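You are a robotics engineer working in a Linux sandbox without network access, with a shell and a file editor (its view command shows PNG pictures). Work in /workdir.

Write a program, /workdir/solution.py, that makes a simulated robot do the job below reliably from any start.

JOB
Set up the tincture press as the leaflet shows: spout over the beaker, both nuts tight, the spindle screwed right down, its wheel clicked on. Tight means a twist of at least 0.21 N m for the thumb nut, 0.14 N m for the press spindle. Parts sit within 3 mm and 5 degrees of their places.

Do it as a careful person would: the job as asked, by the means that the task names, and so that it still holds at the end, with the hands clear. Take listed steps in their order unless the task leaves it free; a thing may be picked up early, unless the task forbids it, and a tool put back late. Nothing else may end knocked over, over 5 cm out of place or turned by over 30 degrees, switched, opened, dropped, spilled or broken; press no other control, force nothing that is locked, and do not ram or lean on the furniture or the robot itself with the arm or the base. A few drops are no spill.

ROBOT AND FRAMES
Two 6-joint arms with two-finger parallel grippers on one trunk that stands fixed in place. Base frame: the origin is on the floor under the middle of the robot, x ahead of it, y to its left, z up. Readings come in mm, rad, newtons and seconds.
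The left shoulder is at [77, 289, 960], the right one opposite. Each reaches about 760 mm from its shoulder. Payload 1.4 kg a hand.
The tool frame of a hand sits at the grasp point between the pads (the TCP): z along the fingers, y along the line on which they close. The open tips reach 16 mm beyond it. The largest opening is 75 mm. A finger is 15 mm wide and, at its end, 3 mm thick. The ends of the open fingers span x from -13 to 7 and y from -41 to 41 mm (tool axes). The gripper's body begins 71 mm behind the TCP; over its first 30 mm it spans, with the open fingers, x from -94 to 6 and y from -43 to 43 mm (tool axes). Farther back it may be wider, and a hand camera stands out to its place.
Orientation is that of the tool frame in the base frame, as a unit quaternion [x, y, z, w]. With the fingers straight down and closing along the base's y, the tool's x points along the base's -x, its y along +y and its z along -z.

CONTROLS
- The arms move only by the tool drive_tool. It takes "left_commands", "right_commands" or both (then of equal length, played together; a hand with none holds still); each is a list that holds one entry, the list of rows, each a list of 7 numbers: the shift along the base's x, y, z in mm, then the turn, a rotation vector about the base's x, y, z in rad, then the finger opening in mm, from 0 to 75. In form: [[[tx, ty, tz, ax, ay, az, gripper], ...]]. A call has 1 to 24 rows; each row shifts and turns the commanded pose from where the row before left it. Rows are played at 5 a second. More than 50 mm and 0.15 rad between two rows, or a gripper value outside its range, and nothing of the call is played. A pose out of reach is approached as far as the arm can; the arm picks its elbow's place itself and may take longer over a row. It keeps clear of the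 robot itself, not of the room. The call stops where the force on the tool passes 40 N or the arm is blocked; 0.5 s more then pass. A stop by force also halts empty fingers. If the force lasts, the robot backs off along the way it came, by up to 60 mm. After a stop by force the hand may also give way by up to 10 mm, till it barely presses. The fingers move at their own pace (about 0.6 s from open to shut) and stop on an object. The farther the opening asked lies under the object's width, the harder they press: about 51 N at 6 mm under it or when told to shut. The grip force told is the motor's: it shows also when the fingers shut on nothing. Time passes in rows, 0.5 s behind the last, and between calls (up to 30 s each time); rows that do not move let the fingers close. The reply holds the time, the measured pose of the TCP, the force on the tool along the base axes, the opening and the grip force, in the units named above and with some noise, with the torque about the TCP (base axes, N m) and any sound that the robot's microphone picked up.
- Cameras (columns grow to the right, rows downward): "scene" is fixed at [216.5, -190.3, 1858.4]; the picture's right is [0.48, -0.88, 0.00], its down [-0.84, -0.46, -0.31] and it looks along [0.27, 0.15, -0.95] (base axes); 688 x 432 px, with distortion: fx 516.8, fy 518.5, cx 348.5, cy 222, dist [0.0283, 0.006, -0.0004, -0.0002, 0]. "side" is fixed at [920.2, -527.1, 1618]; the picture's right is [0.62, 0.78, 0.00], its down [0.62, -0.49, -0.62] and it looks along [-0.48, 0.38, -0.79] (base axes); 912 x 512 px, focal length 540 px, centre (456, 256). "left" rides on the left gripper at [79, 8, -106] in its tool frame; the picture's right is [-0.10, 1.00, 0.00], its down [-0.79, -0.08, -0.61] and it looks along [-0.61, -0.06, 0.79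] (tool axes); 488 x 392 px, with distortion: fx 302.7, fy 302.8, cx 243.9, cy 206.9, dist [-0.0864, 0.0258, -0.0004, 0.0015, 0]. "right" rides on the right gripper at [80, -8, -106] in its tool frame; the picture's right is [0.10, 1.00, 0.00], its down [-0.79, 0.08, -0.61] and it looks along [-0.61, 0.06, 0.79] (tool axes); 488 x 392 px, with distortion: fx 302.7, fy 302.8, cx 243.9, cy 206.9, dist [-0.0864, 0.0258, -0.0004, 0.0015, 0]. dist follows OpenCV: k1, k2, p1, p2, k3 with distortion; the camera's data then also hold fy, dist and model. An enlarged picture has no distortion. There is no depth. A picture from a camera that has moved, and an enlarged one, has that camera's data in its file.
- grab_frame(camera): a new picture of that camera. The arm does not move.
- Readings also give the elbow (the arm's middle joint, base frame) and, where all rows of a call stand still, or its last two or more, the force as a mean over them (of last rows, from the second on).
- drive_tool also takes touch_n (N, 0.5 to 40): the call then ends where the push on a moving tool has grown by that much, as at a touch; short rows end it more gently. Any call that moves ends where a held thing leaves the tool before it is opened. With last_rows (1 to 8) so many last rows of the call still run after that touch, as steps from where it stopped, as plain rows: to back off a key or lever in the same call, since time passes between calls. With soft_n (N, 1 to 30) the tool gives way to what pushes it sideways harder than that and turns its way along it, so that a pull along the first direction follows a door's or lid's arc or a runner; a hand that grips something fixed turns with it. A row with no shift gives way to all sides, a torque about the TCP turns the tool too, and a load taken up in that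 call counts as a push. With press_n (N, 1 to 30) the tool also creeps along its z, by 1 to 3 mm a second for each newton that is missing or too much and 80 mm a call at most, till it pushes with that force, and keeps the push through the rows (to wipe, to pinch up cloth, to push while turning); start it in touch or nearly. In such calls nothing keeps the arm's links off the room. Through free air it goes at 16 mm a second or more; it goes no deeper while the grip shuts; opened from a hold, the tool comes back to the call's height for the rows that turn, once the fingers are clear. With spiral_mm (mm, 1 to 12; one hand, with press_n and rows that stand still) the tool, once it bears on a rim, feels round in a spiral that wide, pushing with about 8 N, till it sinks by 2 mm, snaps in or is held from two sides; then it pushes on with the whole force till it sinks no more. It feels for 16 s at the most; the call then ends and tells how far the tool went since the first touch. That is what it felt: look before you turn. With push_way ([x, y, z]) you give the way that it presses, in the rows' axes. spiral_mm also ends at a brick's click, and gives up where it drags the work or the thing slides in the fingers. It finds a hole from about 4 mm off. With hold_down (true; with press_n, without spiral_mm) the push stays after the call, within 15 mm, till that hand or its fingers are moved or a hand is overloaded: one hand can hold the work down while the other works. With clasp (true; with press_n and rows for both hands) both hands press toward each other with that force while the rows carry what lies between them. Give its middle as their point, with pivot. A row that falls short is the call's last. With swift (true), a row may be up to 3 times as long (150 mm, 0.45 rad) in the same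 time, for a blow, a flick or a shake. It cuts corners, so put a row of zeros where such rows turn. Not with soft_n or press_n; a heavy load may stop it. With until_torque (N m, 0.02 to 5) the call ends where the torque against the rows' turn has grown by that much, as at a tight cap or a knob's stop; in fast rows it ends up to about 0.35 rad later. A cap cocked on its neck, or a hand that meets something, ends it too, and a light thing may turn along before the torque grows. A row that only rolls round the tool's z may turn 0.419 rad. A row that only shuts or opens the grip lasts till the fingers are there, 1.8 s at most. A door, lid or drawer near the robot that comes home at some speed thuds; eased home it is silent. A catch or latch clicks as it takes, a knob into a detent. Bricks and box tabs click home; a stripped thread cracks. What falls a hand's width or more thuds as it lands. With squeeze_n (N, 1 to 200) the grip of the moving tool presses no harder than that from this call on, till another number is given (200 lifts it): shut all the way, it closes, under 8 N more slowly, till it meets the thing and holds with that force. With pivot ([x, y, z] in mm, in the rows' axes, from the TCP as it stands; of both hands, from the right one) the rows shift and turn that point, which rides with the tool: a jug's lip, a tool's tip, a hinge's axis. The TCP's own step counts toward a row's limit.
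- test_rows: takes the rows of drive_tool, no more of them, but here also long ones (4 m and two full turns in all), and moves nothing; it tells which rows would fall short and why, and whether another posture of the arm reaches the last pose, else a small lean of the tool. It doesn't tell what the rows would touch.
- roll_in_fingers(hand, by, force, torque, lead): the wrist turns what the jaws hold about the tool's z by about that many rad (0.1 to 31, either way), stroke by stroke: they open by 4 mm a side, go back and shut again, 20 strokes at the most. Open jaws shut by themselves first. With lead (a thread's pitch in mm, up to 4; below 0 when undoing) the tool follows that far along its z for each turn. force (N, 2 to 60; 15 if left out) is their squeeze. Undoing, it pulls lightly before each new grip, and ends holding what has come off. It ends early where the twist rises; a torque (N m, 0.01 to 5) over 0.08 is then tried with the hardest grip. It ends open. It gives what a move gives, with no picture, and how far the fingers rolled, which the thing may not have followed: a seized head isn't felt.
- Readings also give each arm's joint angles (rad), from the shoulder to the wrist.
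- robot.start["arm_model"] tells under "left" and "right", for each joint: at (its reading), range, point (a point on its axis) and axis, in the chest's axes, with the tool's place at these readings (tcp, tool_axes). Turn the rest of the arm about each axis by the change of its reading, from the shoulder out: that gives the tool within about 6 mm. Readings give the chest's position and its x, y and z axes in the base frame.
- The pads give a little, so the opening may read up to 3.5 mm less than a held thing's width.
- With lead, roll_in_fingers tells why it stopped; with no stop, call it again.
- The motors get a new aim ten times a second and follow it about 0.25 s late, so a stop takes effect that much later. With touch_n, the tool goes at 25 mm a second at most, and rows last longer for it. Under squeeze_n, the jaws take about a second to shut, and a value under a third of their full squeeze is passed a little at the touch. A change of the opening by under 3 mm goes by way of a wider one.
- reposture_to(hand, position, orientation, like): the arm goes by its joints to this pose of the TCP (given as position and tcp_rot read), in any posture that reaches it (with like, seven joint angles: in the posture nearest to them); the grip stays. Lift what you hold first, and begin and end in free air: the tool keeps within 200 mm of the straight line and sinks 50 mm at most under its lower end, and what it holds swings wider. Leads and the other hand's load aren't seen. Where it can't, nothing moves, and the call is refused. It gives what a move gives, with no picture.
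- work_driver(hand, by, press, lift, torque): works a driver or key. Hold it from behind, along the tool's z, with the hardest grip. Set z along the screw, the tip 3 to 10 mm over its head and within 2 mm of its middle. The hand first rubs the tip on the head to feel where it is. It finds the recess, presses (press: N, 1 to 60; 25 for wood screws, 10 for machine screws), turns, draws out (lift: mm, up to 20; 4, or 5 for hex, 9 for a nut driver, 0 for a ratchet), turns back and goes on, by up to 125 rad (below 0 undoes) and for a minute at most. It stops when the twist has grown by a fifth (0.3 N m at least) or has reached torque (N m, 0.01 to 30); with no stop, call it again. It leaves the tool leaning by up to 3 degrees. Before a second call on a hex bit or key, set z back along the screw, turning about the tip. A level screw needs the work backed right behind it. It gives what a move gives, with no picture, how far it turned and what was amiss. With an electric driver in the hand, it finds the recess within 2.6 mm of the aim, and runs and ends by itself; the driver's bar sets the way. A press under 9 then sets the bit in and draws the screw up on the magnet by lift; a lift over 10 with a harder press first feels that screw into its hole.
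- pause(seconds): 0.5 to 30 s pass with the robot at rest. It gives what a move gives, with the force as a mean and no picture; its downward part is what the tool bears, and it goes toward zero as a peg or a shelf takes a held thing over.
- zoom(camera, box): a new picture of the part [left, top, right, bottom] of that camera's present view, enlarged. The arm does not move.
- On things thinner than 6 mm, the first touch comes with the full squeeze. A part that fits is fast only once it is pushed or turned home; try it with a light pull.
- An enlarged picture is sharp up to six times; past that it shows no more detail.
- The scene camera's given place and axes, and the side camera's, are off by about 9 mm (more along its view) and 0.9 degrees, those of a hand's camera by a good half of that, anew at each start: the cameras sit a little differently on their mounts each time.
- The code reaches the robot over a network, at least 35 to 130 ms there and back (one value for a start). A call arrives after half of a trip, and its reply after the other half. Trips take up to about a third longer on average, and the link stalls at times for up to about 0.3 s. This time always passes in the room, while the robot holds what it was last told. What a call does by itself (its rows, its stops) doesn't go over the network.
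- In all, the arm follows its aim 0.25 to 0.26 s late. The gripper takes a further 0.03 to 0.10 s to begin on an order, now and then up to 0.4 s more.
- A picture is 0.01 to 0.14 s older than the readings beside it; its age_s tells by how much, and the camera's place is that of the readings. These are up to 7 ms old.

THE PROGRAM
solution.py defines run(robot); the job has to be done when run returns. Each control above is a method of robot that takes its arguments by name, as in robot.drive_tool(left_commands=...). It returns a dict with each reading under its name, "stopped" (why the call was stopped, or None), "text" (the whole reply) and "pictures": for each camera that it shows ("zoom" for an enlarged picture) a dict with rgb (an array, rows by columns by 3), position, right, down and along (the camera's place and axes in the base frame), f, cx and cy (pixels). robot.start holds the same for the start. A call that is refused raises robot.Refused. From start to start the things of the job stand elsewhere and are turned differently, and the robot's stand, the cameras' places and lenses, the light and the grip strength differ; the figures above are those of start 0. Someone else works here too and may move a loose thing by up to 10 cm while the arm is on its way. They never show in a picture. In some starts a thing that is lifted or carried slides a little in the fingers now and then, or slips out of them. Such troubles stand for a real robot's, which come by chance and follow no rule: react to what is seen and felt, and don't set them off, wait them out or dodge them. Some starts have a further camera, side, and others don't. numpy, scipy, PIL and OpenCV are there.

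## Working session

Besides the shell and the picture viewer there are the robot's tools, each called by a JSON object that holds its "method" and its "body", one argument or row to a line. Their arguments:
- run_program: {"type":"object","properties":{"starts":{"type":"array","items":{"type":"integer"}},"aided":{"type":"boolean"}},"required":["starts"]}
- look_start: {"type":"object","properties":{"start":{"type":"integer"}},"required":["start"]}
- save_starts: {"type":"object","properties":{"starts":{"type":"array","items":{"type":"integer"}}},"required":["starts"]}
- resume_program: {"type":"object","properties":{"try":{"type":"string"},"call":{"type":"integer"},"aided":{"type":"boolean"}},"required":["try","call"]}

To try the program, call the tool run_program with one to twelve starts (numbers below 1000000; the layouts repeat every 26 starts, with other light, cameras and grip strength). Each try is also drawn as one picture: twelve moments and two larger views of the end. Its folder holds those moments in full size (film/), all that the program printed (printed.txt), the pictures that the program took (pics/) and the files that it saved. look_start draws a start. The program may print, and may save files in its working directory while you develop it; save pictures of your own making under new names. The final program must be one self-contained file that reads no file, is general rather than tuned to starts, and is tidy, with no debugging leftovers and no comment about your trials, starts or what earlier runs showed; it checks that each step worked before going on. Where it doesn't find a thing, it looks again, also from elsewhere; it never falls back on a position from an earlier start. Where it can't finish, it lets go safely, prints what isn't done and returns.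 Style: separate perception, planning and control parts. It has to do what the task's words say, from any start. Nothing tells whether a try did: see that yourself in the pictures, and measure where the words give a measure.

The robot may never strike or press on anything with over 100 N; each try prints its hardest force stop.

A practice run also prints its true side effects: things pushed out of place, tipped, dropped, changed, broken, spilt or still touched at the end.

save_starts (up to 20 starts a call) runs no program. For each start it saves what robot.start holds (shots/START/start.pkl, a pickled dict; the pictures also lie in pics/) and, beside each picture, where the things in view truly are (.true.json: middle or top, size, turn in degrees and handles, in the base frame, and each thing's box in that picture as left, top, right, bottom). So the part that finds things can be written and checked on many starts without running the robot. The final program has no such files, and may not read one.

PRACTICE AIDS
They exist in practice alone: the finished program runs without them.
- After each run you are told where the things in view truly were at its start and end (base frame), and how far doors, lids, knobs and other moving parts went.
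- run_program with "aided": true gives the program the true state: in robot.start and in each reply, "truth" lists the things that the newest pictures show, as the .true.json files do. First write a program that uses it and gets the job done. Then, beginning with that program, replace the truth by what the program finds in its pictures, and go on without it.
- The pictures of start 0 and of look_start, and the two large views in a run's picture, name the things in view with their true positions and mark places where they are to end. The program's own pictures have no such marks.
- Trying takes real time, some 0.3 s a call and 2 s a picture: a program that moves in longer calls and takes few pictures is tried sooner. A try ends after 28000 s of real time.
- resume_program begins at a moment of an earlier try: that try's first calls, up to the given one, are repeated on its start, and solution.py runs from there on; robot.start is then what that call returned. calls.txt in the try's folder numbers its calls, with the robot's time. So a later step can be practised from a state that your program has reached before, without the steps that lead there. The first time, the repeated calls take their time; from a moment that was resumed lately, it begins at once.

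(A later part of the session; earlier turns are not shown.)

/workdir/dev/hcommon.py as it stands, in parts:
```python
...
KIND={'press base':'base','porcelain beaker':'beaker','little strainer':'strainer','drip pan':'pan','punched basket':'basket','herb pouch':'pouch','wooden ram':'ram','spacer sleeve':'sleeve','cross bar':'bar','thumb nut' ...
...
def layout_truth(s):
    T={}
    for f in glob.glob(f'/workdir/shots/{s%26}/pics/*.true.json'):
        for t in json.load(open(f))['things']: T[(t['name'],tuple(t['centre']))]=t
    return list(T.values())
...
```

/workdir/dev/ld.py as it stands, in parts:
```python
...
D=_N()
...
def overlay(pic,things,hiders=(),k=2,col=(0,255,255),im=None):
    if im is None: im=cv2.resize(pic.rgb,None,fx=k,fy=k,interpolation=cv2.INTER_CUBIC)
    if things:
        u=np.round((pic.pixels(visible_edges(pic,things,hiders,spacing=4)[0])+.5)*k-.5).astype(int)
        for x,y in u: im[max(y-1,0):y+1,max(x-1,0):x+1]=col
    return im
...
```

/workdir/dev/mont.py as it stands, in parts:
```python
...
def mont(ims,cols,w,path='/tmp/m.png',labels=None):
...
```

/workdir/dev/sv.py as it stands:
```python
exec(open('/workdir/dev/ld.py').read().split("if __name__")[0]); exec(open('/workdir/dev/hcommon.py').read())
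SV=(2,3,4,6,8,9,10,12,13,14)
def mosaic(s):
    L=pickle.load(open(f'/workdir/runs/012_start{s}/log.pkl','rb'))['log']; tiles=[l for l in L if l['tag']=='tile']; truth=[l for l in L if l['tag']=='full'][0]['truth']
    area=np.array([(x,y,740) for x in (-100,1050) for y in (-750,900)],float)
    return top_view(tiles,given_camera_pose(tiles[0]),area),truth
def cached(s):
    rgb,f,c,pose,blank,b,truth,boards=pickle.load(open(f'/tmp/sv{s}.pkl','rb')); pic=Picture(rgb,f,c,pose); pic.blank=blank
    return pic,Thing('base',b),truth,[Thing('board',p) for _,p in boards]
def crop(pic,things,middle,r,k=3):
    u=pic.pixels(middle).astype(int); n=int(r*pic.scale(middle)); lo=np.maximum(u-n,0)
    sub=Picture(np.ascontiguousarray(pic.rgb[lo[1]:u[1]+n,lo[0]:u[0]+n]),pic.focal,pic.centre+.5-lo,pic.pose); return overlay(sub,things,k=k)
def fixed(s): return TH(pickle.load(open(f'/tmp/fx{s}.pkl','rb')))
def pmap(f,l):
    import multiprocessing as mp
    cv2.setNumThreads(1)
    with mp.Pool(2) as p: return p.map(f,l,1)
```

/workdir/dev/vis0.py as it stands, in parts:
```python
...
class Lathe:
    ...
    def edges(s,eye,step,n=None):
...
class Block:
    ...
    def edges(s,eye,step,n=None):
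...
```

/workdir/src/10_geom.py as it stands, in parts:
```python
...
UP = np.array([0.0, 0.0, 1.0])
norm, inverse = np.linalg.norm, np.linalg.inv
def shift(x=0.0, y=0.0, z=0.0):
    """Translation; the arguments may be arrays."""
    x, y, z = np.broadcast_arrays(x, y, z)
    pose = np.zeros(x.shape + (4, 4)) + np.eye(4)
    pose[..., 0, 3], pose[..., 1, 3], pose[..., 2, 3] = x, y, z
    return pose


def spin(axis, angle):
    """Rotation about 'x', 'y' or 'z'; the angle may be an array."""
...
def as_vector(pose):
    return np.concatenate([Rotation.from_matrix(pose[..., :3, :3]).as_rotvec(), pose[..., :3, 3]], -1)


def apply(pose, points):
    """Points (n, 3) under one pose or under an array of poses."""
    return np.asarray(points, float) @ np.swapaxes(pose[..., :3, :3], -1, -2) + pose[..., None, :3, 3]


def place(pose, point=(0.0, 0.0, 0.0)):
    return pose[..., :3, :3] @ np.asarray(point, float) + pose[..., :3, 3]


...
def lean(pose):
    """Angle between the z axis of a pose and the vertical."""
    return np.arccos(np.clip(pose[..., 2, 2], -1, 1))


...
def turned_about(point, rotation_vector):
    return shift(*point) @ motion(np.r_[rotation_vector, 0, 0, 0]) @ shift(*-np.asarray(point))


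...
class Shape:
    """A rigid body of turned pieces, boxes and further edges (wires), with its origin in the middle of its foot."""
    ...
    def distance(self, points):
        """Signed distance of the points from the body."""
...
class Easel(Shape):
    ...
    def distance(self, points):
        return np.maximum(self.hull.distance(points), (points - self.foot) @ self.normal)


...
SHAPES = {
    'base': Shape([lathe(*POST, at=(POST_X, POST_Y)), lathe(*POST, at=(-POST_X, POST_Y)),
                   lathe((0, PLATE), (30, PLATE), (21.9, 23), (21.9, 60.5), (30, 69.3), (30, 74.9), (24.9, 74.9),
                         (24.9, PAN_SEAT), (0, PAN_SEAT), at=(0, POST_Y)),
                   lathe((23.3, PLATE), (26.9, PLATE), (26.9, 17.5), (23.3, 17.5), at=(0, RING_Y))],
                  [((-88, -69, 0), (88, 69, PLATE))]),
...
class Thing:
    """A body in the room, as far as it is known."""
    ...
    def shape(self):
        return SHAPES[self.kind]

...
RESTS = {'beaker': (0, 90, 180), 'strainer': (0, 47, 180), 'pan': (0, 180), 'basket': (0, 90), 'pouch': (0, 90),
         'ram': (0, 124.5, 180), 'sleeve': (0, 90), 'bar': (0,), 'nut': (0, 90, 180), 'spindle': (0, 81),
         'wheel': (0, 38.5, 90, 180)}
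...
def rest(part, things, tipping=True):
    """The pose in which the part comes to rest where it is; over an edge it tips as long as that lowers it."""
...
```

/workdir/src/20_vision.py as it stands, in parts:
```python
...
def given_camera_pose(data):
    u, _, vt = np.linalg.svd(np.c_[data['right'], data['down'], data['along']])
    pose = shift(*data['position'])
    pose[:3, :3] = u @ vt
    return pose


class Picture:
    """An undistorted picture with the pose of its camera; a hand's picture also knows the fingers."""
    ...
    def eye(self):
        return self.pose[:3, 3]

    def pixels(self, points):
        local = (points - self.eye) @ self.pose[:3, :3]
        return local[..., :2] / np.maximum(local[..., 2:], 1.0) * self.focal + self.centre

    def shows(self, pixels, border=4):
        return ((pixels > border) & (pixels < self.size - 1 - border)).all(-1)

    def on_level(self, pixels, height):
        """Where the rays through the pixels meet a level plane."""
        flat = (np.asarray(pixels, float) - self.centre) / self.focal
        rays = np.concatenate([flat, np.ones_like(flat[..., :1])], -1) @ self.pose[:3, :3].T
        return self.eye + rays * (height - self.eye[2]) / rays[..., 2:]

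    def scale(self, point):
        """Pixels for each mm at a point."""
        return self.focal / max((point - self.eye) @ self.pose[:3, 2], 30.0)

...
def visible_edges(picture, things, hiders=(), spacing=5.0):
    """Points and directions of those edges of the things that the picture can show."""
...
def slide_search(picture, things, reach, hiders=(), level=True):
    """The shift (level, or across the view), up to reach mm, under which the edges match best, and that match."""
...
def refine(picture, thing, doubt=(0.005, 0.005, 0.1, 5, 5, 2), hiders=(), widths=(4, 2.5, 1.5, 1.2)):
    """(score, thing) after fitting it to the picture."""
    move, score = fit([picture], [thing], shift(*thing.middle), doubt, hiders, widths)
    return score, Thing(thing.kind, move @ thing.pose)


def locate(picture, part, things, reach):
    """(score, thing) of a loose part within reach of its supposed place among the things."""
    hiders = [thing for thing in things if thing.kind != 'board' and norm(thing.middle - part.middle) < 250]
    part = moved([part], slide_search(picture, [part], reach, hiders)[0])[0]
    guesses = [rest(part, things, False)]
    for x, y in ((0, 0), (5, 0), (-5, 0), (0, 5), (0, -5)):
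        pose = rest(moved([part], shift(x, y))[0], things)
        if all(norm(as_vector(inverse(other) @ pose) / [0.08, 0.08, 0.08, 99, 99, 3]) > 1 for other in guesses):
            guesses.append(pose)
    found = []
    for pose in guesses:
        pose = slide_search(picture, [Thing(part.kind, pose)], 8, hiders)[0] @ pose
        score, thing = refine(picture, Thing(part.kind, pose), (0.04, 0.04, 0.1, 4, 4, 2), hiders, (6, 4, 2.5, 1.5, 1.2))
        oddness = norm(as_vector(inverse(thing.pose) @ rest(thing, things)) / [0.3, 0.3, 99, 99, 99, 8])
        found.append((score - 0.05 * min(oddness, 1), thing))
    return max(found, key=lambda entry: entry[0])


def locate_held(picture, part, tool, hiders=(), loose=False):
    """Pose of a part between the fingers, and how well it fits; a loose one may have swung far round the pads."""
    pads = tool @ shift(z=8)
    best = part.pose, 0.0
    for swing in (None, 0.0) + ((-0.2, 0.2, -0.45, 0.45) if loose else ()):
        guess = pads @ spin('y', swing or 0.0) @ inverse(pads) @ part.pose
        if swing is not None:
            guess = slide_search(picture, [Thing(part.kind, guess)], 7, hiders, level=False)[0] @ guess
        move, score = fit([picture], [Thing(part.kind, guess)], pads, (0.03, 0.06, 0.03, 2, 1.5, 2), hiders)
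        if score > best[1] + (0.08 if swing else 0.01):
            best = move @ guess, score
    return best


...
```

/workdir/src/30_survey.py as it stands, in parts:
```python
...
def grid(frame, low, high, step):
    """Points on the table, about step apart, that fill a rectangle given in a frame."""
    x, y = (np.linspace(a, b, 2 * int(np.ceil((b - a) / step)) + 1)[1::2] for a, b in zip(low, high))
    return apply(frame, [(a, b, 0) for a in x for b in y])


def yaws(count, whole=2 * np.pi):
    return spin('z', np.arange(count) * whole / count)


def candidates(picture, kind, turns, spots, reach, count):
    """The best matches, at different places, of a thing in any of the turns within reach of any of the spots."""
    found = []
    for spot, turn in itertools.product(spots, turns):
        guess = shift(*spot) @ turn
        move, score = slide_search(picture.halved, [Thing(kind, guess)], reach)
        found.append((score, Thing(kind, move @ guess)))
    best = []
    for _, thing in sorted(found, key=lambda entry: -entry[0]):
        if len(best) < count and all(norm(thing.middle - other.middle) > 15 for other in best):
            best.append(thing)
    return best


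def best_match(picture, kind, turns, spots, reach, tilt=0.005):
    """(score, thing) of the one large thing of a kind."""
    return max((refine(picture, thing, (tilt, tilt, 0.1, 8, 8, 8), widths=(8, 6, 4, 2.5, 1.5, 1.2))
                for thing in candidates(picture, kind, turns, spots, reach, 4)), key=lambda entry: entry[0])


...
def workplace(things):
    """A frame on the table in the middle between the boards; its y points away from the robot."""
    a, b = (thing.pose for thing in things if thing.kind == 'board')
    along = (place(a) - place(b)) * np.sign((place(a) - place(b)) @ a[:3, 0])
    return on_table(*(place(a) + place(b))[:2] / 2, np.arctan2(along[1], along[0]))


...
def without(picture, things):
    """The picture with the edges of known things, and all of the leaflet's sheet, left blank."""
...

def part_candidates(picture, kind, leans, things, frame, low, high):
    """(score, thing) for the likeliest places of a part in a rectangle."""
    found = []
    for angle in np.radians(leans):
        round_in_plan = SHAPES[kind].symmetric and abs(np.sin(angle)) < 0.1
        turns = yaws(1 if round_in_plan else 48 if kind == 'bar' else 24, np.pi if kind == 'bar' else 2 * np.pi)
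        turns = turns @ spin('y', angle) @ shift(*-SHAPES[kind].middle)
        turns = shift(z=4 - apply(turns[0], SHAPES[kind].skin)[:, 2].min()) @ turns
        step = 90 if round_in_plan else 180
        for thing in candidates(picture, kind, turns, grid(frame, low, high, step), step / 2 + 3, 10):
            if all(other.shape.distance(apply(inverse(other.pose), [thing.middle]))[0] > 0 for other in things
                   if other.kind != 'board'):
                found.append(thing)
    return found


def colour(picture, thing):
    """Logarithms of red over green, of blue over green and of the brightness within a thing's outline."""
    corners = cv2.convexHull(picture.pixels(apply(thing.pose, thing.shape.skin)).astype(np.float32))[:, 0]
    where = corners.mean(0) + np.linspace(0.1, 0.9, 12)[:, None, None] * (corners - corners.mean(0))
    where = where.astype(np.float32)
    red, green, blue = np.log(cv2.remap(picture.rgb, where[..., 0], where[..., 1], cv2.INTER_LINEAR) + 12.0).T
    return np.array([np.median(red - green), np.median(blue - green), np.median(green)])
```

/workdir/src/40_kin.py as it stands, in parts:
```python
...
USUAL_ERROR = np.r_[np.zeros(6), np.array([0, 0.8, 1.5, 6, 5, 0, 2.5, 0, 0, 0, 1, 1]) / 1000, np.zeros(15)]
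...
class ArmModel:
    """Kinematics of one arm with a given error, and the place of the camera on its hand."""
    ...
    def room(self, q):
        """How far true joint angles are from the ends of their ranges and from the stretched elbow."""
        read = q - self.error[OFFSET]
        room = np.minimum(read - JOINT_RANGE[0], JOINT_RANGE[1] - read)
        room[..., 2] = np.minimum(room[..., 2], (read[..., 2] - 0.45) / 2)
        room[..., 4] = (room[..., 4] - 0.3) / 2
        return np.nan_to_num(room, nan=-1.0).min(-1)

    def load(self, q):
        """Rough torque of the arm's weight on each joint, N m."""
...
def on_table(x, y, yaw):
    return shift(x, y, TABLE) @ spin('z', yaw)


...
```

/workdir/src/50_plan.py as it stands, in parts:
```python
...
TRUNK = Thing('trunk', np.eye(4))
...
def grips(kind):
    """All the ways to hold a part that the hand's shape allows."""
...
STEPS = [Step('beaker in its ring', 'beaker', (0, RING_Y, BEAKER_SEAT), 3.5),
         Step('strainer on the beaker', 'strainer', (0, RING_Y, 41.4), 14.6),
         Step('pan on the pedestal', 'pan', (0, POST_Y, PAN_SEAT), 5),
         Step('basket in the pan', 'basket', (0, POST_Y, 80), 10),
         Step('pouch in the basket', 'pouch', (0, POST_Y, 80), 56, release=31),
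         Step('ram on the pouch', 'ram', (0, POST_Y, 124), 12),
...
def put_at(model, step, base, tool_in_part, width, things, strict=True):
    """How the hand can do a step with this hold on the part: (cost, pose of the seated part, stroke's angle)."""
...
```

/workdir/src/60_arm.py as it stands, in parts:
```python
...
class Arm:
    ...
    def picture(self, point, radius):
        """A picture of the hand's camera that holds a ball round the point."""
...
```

```bash
cd /workdir; python3 - <<'E'
s=open('/workdir/src/20_vision.py').read()
a=s.index("def locate(picture"); b=s.index("def locate_held")
s=s[:a]+'''def slid(picture, thing, reach, hiders=()):
    """(score, thing) after the level shift that matches best."""
    move, score = slide_search(picture, [thing], reach, hiders)
    return score, Thing(thing.kind, move @ thing.pose)


def best_of(found):
    return max(found, key=lambda entry: entry[0])


def locate(picture, part, things, reach):
    """(score, thing) of a loose part within reach of its supposed place among the things."""
    hiders = [thing for thing in things if thing.kind != 'board' and norm(thing.middle - part.middle) < 300]
    part = slid(picture, part, reach, hiders)[1]
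    if not part.shape.symmetric or abs(part.pose[2, 2]) < 0.7:
        turns = np.radians(np.arange(0, 360, 4) if part.kind == 'pan' else np.arange(-15, 16, 3))
        middle = place(part.pose) if part.kind == 'pan' else part.middle
        part = best_of(slid(picture, Thing(part.kind, turned_about(middle, turn * UP) @ part.pose), 6, hiders)
                       for turn in turns)[1]
    guesses = [rest(part, things, tipping=False)]
    for x, y in ((0, 0), (5, 0), (-5, 0), (0, 5), (0, -5), (9, 0), (-9, 0), (0, 9), (0, -9)):
        pose = rest(Thing(part.kind, shift(x, y) @ part.pose), things)
        if all(norm(as_vector(inverse(other) @ pose) / [0.1, 0.1, 0.1, 99, 99, 4]) > 1 for other in guesses):
            guesses.append(pose)
    found = []
    for pose in guesses:
        thing = slid(picture, Thing(part.kind, pose), 12, hiders)[1]
        score, thing = refine(picture, thing, (0.04, 0.04, 0.1, 4, 4, 2), hiders, (6, 4, 2.5, 1.5, 1.2))
        seen, whole = (len(visible_edges(picture, [thing], others)[0]) for others in (hiders, ()))
        unrest = norm(as_vector(inverse(thing.pose) @ rest(thing, things)) / [0.3, 0.3, 99, 99, 99, 8])
        found.append((score * np.sqrt(seen / max(whole, 1)) - 0.04 * min(unrest, 1), thing))
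    return best_of(found)


'''+s[b:]
open('/workdir/src/20_vision.py','w').write(s)

s=open('/workdir/src/30_survey.py').read()
s=s.replace("""    found = []
    for spot, turn in itertools.product(spots, turns):
        guess = shift(*spot) @ turn
        move, score = slide_search(picture.halved, [Thing(kind, guess)], reach)
        found.append((score, Thing(kind, move @ guess)))
""","""    found = [slid(picture.halved, Thing(kind, shift(*spot) @ turn), reach) for spot in spots for turn in turns]
""")
s=s.replace("""    return max((refine(picture, thing, (tilt, tilt, 0.1, 8, 8, 8), widths=(8, 6, 4, 2.5, 1.5, 1.2))
                for thing in candidates(picture, kind, turns, spots, reach, 4)), key=lambda entry: entry[0])""",
"""    return best_of(refine(picture, thing, (tilt, tilt, 0.1, 8, 8, 8), widths=(8, 6, 4, 2.5, 1.5, 1.2))
                   for thing in candidates(picture, kind, turns, spots, reach, 4))""")
a=s.index("def part_candidates")
s=s[:a]+'''def colour(picture, thing):
    """Logarithms of red over green, of blue over green and of green within a thing's outline; None if out of sight."""
    corners = cv2.convexHull(picture.pixels(apply(thing.pose, thing.shape.skin)).astype(np.float32))[:, 0]
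    where = corners.mean(0) + np.linspace(0.1, 0.9, 24)[:, None, None] * (corners - corners.mean(0))
    x, y = np.round(where[picture.shows(where)]).astype(int).T
    red, green, blue = np.log(picture.rgb[y, x][~picture.blank[y, x]] + 12.0).T
    return np.median([red - green, blue - green, green], axis=1) if len(green) > 12 else None


# Each part's colour as it differs from that of the boards, and how far it varies.
COLOURS = {'beaker': ((-0.06, 0.16, -0.5), (0.05, 0.07, 0.35)), 'strainer': ((-0.07, 0.21, -1.0), (0.06, 0.09, 0.45)),
           'pan': ((-0.11, 0.27, 0.0), (0.06, 0.09, 0.5)), 'basket': ((0.02, 0.07, -1.3), (0.07, 0.11, 0.6)),
           'pouch': ((-0.09, 0.0, 0.25), (0.05, 0.11, 0.25)), 'ram': ((0.15, -0.29, -0.27), (0.06, 0.08, 0.22)),
           'sleeve': ((0.06, 0.12, -1.5), (0.11, 0.13, 0.3)), 'bar': ((-0.33, 0.0, -0.9), (0.11, 0.08, 0.3)),
           'nut': ((0.17, -0.7, -0.3), (0.13, 0.33, 0.5)), 'spindle': ((-0.03, 0.17, -0.35), (0.06, 0.08, 0.35)),
           'wheel': ((1.0, 0.03, -1.25), (0.2, 0.12, 0.35))}
SURE, LIKELY = 0.58, 0.45


def likeness(picture, part, things):
    """What a part's colour adds to the score of its edges."""
    boards = [colour(picture, thing) for thing in things if thing.kind == 'board']
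    seen, boards = colour(picture, part), [board for board in boards if board is not None]
    if seen is None or not boards:
        return -0.05
    usual, scatter = COLOURS[part.kind]
    misfit = (((seen - np.mean(boards, 0) - usual) / scatter) ** 2).sum()
    return 0.15 * (part.kind == 'wheel') - np.clip(0.025 * (misfit - 3), 0, 0.45)


def part_candidates(picture, bare, kind, angle, things, area):
    """(score, thing) for the likeliest places in an area of a part that rests at a lean; bare lacks known edges."""
    round_in_plan = SHAPES[kind].symmetric and abs(np.sin(angle)) < 0.1
    turns = yaws(48, np.pi) if kind == 'bar' else yaws(1 if round_in_plan else 8 if kind == 'pan' else 24)
    turns = turns @ spin('y', angle) @ shift(*-SHAPES[kind].middle)
    turns = shift(z=4 - apply(turns[0], SHAPES[kind].skin)[:, 2].min()) @ turns
    step = 80 if round_in_plan else 170
    spots = grid(*area, step)
    spots = spots[picture.shows(picture.pixels(spots), -step * picture.scale(spots.mean(0)) / 2)]
    found = []
    for thing in candidates(bare, kind, turns, spots, step / 2 + 3, 12):
        if likeness(picture, thing, things) > -0.3 and not any(overlap(thing, other) for other in things):
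            score, thing = locate(bare, thing, things, 4)
            found.append((score + likeness(picture, thing, things), thing))
    return found


def overlap(a, b):
    """Whether two things as found would fill the same room."""
    if 'board' in (a.kind, b.kind) or norm(a.middle - b.middle) > a.shape.radius + b.shape.radius:
        return False
    hulls = [cv2.convexHull(apply(thing.pose, thing.shape.skin)[:, :2].astype(np.float32)) for thing in (a, b)]
    if 'base' in (a.kind, b.kind) or 'leaflet' in (a.kind, b.kind):
        part, large = (a, b) if a.shape.radius < b.shape.radius else (b, a)
        return np.median(large.shape.distance(apply(inverse(large.pose) @ part.pose, part.shape.skin))) < 0
    return cv2.intersectConvexConvex(*hulls)[0] > 0.3 * min(cv2.contourArea(hull) for hull in hulls)


def find_parts(picture, kinds, things, area):
    """Looks for loose parts of these kinds among the known things; those that don't stand upright come second."""
    found, rivals, missing = [], [], list(kinds)
    for upright, least in ((True, SURE), (False, LIKELY)):
        bare = without(picture, things + found)
        for kind in dict.fromkeys(missing):
            for angle in np.radians(RESTS[kind][:1] if upright else RESTS[kind]):
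                handicap = 0.04 * (angle > 0)
                rivals += [(score - handicap, thing)
                           for score, thing in part_candidates(picture, bare, kind, angle, things + found, area)]
        for score, thing in sorted(rivals, key=lambda entry: -entry[0]):
            if score > least and thing.kind in missing and not any(overlap(thing, other) for other in things + found):
                thing.score = score #DBG
                found.append(thing)
                missing.remove(thing.kind)
    D.rivals = rivals #DBG
    return found
'''
open('/workdir/src/30_survey.py','w').write(s)
E
cat > dev/tsv.py <<'E'
exec(open('/workdir/dev/sv.py').read())
def one(s):
    pic,base,truth,_=cached(s); th=fixed(s)+[base]; F=workplace(th); t=time.time()
    off=place(base.pose)-[t for t in truth if t['name']=='press base'][0]['centre']; off[2]=0; txt=f'{s}:'
    f=find_parts(pic,[st.kind for st in STEPS],th,(F,(-560,-240),(560,400)))
    def nm(x):
        t=min(truth,key=lambda t:norm((x.middle-off-t['centre'])[:2])); d=norm((x.middle-off-t['centre'])[:2])
        return ('!'+KIND[t['name']][:4] if KIND[t['name']]!=x.kind else ('/%d:%d'%(np.degrees(lean(x.pose)),t['tilt']) if max(np.degrees(lean(x.pose)),t['tilt'])>3 else '')+('d%d'%d if d>4 else '')) if d<15 else '!-'
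    for x in f: txt+=' %s%.2f%s'%(x.kind[:4],x.score,nm(x))
    bad=sorted([(a,b) for a,b in D.rivals if '!' in nm(b)],key=lambda e:-e[0])[:4]
    print(txt,'n=%d'%len(f),'| BAD',*['%s%.2f%s/%d'%(b.kind[:4],a,nm(b),np.degrees(lean(b.pose))) for a,b in bad],'%.0fs'%(time.time()-t),flush=True)
pmap(one,SV if len(sys.argv)<2 else eval(sys.argv[1]))
E
export OMP_NUM_THREADS=1 OPENBLAS_NUM_THREADS=1; python3 dev/tsv.py
```

```text
2: beak0.84 bask0.81 ram0.80 nut0.76 slee0.75 nut0.74 bar0.73 pouc0.68/17:18 spin0.65 slee0.64 stra0.61/20:22 whee0.59 pan0.56 n=13 | BAD stra0.49!beak/1 slee0.43!stra/1 beak0.42!stra/12 slee0.36!bar/0 67s
3: beak0.89 bar0.74 slee0.70 slee0.69 nut0.68 ram0.65/10:12 nut0.65/15:0 bask0.62 pouc0.60 whee0.60 stra0.58/24:25 pan0.57/19:18 spin0.57 n=13 | BAD stra0.49!beak/1 slee0.45!stra/6 beak0.39!stra/15 spin0.38!beak/1 84s
4: beak0.88 bar0.79/4:4 nut0.78 slee0.78 slee0.76 ram0.67 nut0.65 bask0.64 stra0.63 spin0.60 pan0.58 whee0.58/26:24 pouc0.57/11:14 n=13 | BAD pouc0.50!beak/0 stra0.48!beak/0 beak0.45!stra/1 spin0.42!stra/1 57s
6: beak0.87 slee0.81 bar0.81 slee0.74 nut0.72 ram0.67 whee0.63 pan0.62 bask0.62 nut0.62 stra0.61 pouc0.56 spin0.52 n=13 | BAD beak0.53!stra/12 stra0.51!beak/1 nut0.38!bar/0 spin0.37!beak/34 42s
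9: bar0.86d4 slee0.86 beak0.83 bask0.80/10:11 slee0.77d6 ram0.75 pouc0.74d4 nut0.73d4 whee0.69d5 stra0.68 pan0.63 spin0.58d5 n=12 | BAD stra0.50!beak/1 pouc0.39!beak/0 nut0.39!-/90 nut0.39!-/90 49s
8: beak0.83 bar0.77/4:0 nut0.73 slee0.73 nut0.72 bask0.71 whee0.68 ram0.66 pouc0.62 stra0.62 spin0.57 pan0.54/14:11 n=12 | BAD beak0.53!stra/12 stra0.46!beak/0 pouc0.41!beak/0 nut0.40!stra/12 65s
10: bar0.83 beak0.80 nut0.73 slee0.71 slee0.69 ram0.66d4 pan0.63 pouc0.62 whee0.62 spin0.62 bask0.78!- stra0.57/24:25 nut0.49!- n=13 | BAD bask0.78!-/88 slee0.53!-/0 slee0.53!-/0 nut0.49!-/89 86s
12: slee0.82 beak0.81/17:18 bar0.79 slee0.74 nut0.73 ram0.73 stra0.72 nut0.71 pouc0.69 bask0.64 pan0.57 whee0.56 spin0.50 n=13 | BAD beak0.53!stra/1 nut0.50!stra/0 spin0.41!stra/0 stra0.41!beak/25 74s
13: beak0.87 bask0.86 ram0.82 slee0.79 bar0.75 nut0.66 pan0.64 stra0.62/23:22 whee0.61 pouc0.60 nut0.59 slee0.68/89:90 spin0.52 n=13 | BAD slee0.55!-/90 stra0.48!beak/0 beak0.33!stra/13 slee0.32!bar/0 58s
14: slee0.78 beak0.77/14:23 nut0.77 ram0.72 slee0.71 bar0.71/11:12 bask0.68 whee0.65 nut0.63 stra0.61 pouc0.58 pan0.57 spin0.53!- n=13 | BAD spin0.53!-/80 slee0.47!bar/1 spin0.47!-/80 stra0.46!beak/20 78s
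```

```bash
cd /workdir; sed -i 's/score, thing = locate(bare, thing, things, 4)/score, thing = locate(picture, thing, things, 4)/; s/handicap = 0.04 \* (angle > 0)/handicap = 0.07 * (angle > 0)/' src/30_survey.py
cat > /tmp/t.py <<'E'
exec(open('/workdir/dev/sv.py').read())
from scipy.spatial import ConvexHull
ims=[]
SHAPES['head']=Shape(boxes=[((-130,-130,1400),(30,130,1540))])
for s in (6,9,10):
    L=pickle.load(open(f'/workdir/runs/012_start{s}/log.pkl','rb'))['log']; d=[l for l in L if l['tag']=='full'][0]
    pic=Picture(d['rgb'],d['f'],(d['cx'],d['cy']),given_camera_pose(d)); ims.append(overlay(pic,[Thing('head',np.eye(4)),TRUNK]))
for s in (1,2,5):
    d=pickle.load(open(f'/workdir/shots/{s}/start.pkl','rb'))['pictures']['side']
    pic=Picture(d['rgb'],d['f'],(d['cx'],d['cy']),given_camera_pose(d)); ims.append(overlay(pic,[Thing('head',np.eye(4)),TRUNK]))
mont(ims,3,660)
E
python3 /tmp/t.py
```

```text
(no output)
```

View /tmp/m.png

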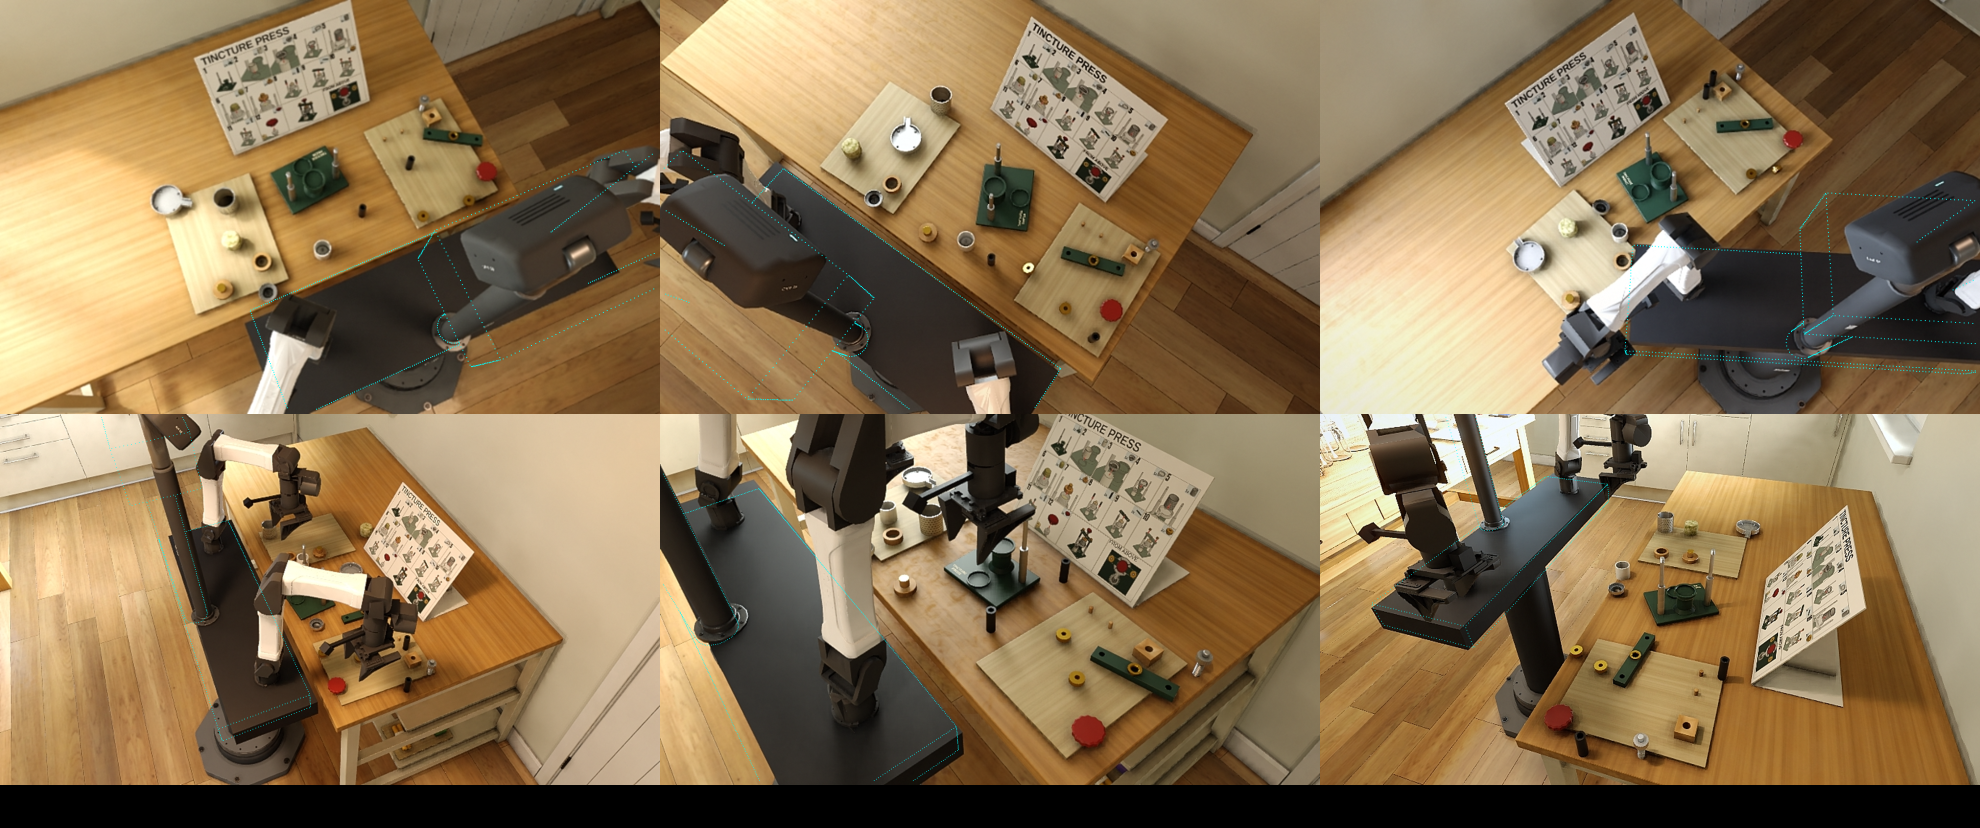

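```bash
cd /workdir; cat > /tmp/t.py <<'E'
exec(open('/workdir/dev/sv.py').read())
A=[];B=[];PS=[]
for s,u in ((6,(558,187)),(9,(133,237)),(10,(597,185))):
    L=pickle.load(open(f'/workdir/runs/012_start{s}/log.pkl','rb'))['log']; d=[l for l in L if l['tag']=='full'][0]
    pic=Picture(d['rgb'],d['f'],(d['cx'],d['cy']),given_camera_pose(d)); PS.append(pic); r=pic.on_level(np.array(u)*688/660,0)-pic.eye; r/=norm(r); M=np.eye(3)-np.outer(r,r); A.append(M);B.append(M@pic.eye)
c=np.linalg.lstsq(np.vstack(A),np.concatenate(B),rcond=None)[0]; print(c)
SHAPES['head']=Shape(boxes=[((c[0]-110,-85,c[2]-90),(c[0]+15,85,c[2]+20))])
mont([overlay(p,[Thing('head',np.eye(4))]) for p in PS],3,660)
print([(t['name'],t['centre']) for t in layout_truth(10)])
E
python3 /tmp/t.py
```

```text
[  37.45  -26.83 1514.02]
[('press base', [370.0, 406.0, 834.0]), ('porcelain beaker', [220.0, 484.0, 769.0]), ('little strainer', [294.0, 545.0, 755.0]), ('drip pan', [152.0, 732.0, 759.0]), ('punched basket', [2.0, 496.0, 774.0]), ('herb pouch', [228.0, 626.0, 770.0]), ('wooden ram', [34.0, 600.0, 765.0]), ('spacer sleeve', [672.0, 259.0, 777.0]), ('spacer sleeve', [718.0, 241.0, 777.0]), ('cross bar', [574.0, 145.0, 758.0]), ('thumb nut', [418.0, 126.0, 756.0]), ('thumb nut', [438.0, 53.0, 754.0]), ('press spindle', [746.0, 161.0, 773.0]), ('hand wheel', [529.0, 7.0, 760.0]), ('basket parts board', [153.0, 593.0, 752.0]), ('tincture press leaflet', [573.0, 582.0, 873.0])]
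```

View /tmp/m.png

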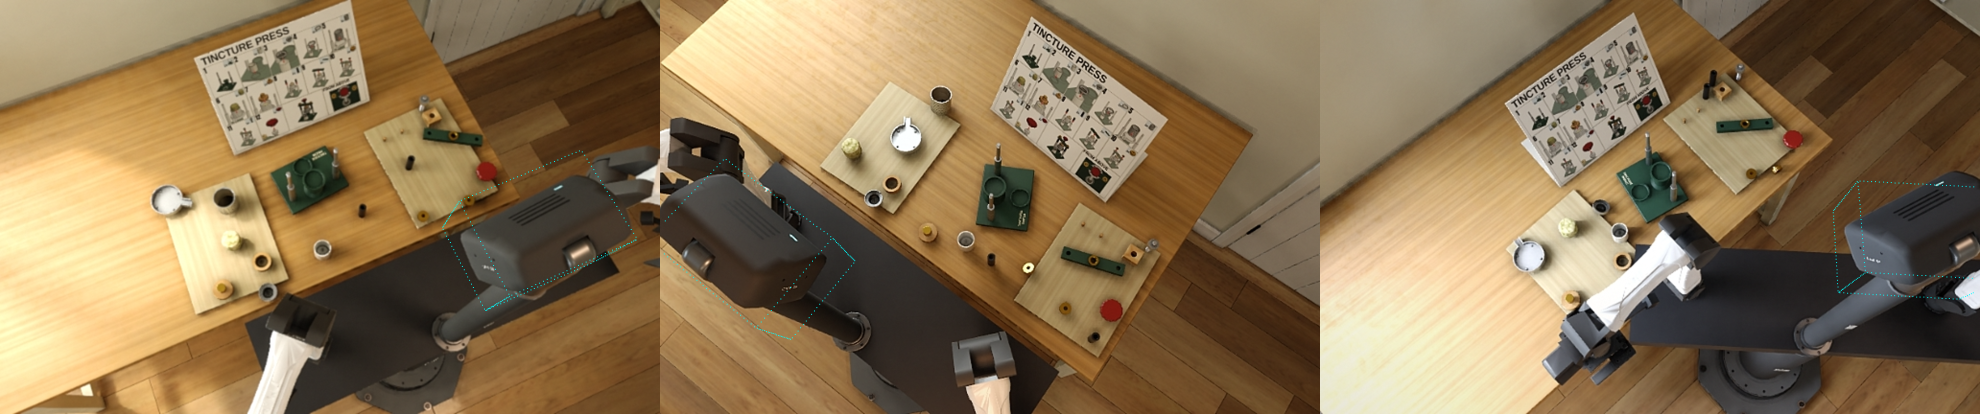

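```bash
cd /workdir; cat > /tmp/t.py <<'E'
exec(open('/workdir/dev/sv.py').read())
BASES=[(539,-7,-81),(314,43,-83),(484,-89,-85),(451,4,86),(434,-84,-62),(569,-74,-147),(481,142,96),(556,-123,-89),(404,27,-37),(464,-69,29),(370,406,-146),(465,-38,-98),(386,67,-27),(479,35,176),(358,46,-178),(389,-52,18),(620,0,-90),(620,0,90),(620,0,0),(620,0,180)]
models={s:ArmModel(s,USUAL_ERROR) for s in ('left','right')}
def one(i):
    x,y,a=BASES[i]; base=on_table(x,y,np.radians(a)); things=[Thing('base',base),TRUNK]; txt=f'{i} '
    if i!=10: things.append(Thing('leaflet',on_table(x+300,y,-np.pi/2)))
    for st in STEPS:
        best=None
        for side,m in models.items():
            for g in grips(st.kind):
                c,_,stroke=put_at(m,st,base,g.tools[0],g.width,things)
                tilt=np.degrees(np.pi-lean(g.tools[0]))
                if c<np.inf and (best is None or c+g.cost<best[0]): best=(c+g.cost,side[0],tilt,np.degrees(stroke))
        txt+=' %s:'%st.kind[:3]+('--' if not best else '%s%d'%best[1:3]+('/%d'%best[3] if st.torque else '(%.0f)'%best[0]))
        things.append(Thing(st.kind,base@st.seat))
    print(txt,flush=True)
pmap(one,range(20))
E
export OMP_NUM_THREADS=1 OPENBLAS_NUM_THREADS=1; python3 /tmp/t.py | sort -n
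```

```text
0  bea:r29(3) str:r11(6) pan:r29(4) bas:-- pou:-- ram:-- sle:-- sle:-- bar:-- nut:-- nut:-- spi:-- whe:--
1  bea:l11(3) str:l0(5) pan:r0(2) bas:l0(2) pou:l0(6) ram:l0(3) sle:l15(4) sle:l11(4) bar:l15(4) nut:r15/180 nut:l0/180 spi:l15/165 whe:l15(3)
2  bea:l24(3) str:r0(5) pan:r0(2) bas:r29(5) pou:r24(8) ram:r24(5) sle:r29(5) sle:r29(6) bar:r33(5) nut:r29/135 nut:r29/82 spi:r29/97 whe:r29(3)
3  bea:l15(3) str:r11(6) pan:l15(3) bas:r15(3) pou:l11(7) ram:r11(4) sle:l15(4) sle:r15(4) bar:r29(5) nut:l15/172 nut:r15/180 spi:l29/127 whe:r29(3)
4  bea:l24(3) str:r0(5) pan:r0(2) bas:r0(2) pou:r11(7) ram:r15(5) sle:r29(5) sle:r29(5) bar:l29(6) nut:r29/149 nut:r29/142 spi:r29/127 whe:r24(3)
5  bea:l29(4) str:r29(7) pan:-- bas:r29(4) pou:r44(9) ram:r29(5) sle:r29(5) sle:-- bar:-- nut:r29/127 nut:-- spi:-- whe:r44(8)
6  bea:l15(3) str:l0(6) pan:l15(3) bas:l0(2) pou:l0(7) ram:l0(3) sle:l15(4) sle:l29(5) bar:l15(4) nut:l15/180 nut:l29/149 spi:l29/149 whe:l15(3)
7  bea:r29(3) str:r0(5) pan:r15(3) bas:r29(6) pou:r24(11) ram:r29(5) sle:r44(8) sle:-- bar:-- nut:-- nut:-- spi:-- whe:r44(8)
8  bea:l11(2) str:l0(5) pan:r0(2) bas:l15(2) pou:l0(7) ram:l11(4) sle:r29(5) sle:l11(4) bar:l15(4) nut:l29/119 nut:l0/180 spi:l29/142 whe:l24(3)
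9  bea:r11(2) str:r0(5) pan:r0(3) bas:r15(2) pou:r11(7) ram:r11(4) sle:r44(7) sle:r15(4) bar:r15(4) nut:r29/82 nut:r15/180 spi:r29/127 whe:r29(3)
10  bea:l11(2) str:l0(5) pan:l0(2) bas:l0(2) pou:l0(6) ram:l0(3) sle:l11(4) sle:l15(4) bar:l0(2) nut:l0/180 nut:l15/180 spi:l0/180 whe:l11(3)
11  bea:r24(3) str:r0(5) pan:r0(2) bas:r29(4) pou:r24(8) ram:r24(5) sle:r24(5) sle:l29(5) bar:r29(5) nut:r29/149 nut:l29/97 spi:r29/90 whe:r29(3)
12  bea:l11(2) str:l0(5) pan:l0(2) bas:l0(2) pou:l0(6) ram:l0(3) sle:l24(5) sle:l11(4) bar:l15(4) nut:l29/142 nut:l0/180 spi:l15/157 whe:l15(3)
13  bea:l11(2) str:l0(5) pan:l11(3) bas:l29(4) pou:r24(8) ram:r24(5) sle:r29(5) sle:-- bar:l29(5) nut:l29/149 nut:-- spi:l29/82 whe:l29(3)
14  bea:l11(2) str:l0(5) pan:l0(2) bas:r0(2) pou:l0(6) ram:l0(3) sle:l11(4) sle:l29(5) bar:r15(4) nut:l0/180 nut:l29/149 spi:l29/149 whe:l15(3)
15  bea:r11(2) str:r0(5) pan:r0(2) bas:r0(2) pou:r0(7) ram:r0(4) sle:l29(5) sle:r11(4) bar:r15(4) nut:l29/142 nut:r0/180 spi:r29/149 whe:r15(3)
16  bea:l29(5) str:r29(9) pan:-- bas:-- pou:-- ram:-- sle:-- sle:-- bar:-- nut:-- nut:-- spi:-- whe:--
17  bea:-- str:-- pan:-- bas:-- pou:-- ram:-- sle:-- sle:-- bar:-- nut:-- nut:-- spi:-- whe:--
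18  bea:-- str:-- pan:-- bas:-- pou:-- ram:-- sle:-- sle:l44(9) bar:-- nut:-- nut:-- spi:-- whe:--
19  bea:-- str:-- pan:-- bas:-- pou:-- ram:-- sle:r44(9) sle:-- bar:-- nut:-- nut:-- spi:-- whe:--
```

```bash
cd /workdir; cat > /tmp/t.py <<'E'
exec(open('/workdir/dev/sv.py').read())
m=ArmModel('right',USUAL_ERROR)
for st in (STEPS[9],STEPS[11],STEPS[12],STEPS[8],STEPS[6]):
    for r in range(200,520,30):
        txt=f'{st.kind} r{r}:'
        base=shift(60+r*.8,-300+r*.6,740)@spin('z',1.0)@shift(*-place(st.seat)[:2]); things=[Thing('base',base),TRUNK]+[Thing(s.kind,base@s.seat) for s in STEPS[:STEPS.index(st)]]
        for g in grips(st.kind):
            tilt=np.degrees(np.arctan2(-g.tools[0,0,2],-g.tools[0,2,2])); c,_,stroke=put_at(m,st,base,g.tools[0],g.width,things)
            txt+=' %d:%s'%(round(tilt),'%d'%np.degrees(stroke) if st.torque else '%.0f'%c)
        if st.torque or r>400: print(txt)
E
python3 /tmp/t.py
```

```text
nut r200: 0:180 12:180 24:90 34:74 45:67 -15:180 -30:180
nut r230: 0:180 12:180 24:82 34:67 45:59 -15:180 -30:180
nut r260: 0:180 12:180 24:74 34:59 45:52 -15:180 -30:180
nut r290: 0:180 12:105 24:67 34:52 45:45 -15:180 -30:180
nut r320: 0:180 12:82 24:59 34:52 45:45 -15:180 -30:180
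nut r350: 0:180 12:67 24:52 34:45 45:37 -15:180 -30:180
nut r380: 0:180 12:52 24:37 34:37 45:29 -15:180 -30:180
nut r410: 0:59 12:37 24:37 34:29 45:29 -15:180 -30:172
nut r440: 0:14 12:22 24:29 34:29 45:22 -15:157 -30:157
nut r470: 0:0 12:14 24:22 34:22 45:22 -15:112 -30:142
nut r500: 0:0 12:0 24:7 34:14 45:14 -15:0 -30:127
spindle r200: 0:180 12:74 24:52 34:52 45:52 -15:180 -30:157
spindle r230: 0:180 12:74 24:52 34:45 45:45 -15:180 -30:172
spindle r260: 0:180 12:67 24:52 34:45 45:45 -15:180 -30:172
spindle r290: 0:180 12:52 24:45 34:37 45:37 -15:180 -30:172
spindle r320: 0:180 12:45 24:37 34:37 45:37 -15:180 -30:172
spindle r350: 0:74 12:37 24:37 34:37 45:37 -15:180 -30:165
spindle r380: 0:22 12:29 24:29 34:29 45:29 -15:165 -30:157
spindle r410: 0:0 12:22 24:22 34:22 45:22 -15:142 -30:149
spindle r440: 0:0 12:7 24:22 34:22 45:22 -15:105 -30:142
spindle r470: 0:0 12:0 24:14 34:14 45:14 -15:0 -30:127
spindle r500: 0:0 12:0 24:0 34:14 45:14 -15:0 -30:97
wheel r410: 0:inf 12:4 24:2 34:3 45:3 -15:1 -30:1
wheel r440: 0:inf 12:6 24:3 34:3 45:3 -15:2 -30:1
wheel r470: 0:inf 12:inf 24:4 34:3 45:3 -15:inf -30:1
wheel r500: 0:inf 12:inf 24:inf 34:4 45:3 -15:inf -30:1
bar r410: 0:inf 12:inf 24:inf 34:inf 45:inf -15:2 -30:3
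bar r440: 0:inf 12:inf 24:inf 34:inf 45:inf -15:2 -30:3
bar r470: 0:inf 12:inf 24:inf 34:inf 45:inf -15:3 -30:3
bar r500: 0:inf 12:inf 24:inf 34:inf 45:inf -15:inf -30:3
sleeve r410: 0:inf 12:5 24:4 34:4 45:4 -15:3 -30:3
sleeve r440: 0:inf 12:7 24:4 34:4 45:5 -15:3 -30:3
sleeve r470: 0:inf 12:inf 24:5 34:5 45:5 -15:inf -30:3
sleeve r500: 0:inf 12:inf 24:inf 34:6 45:5 -15:inf -30:3
```

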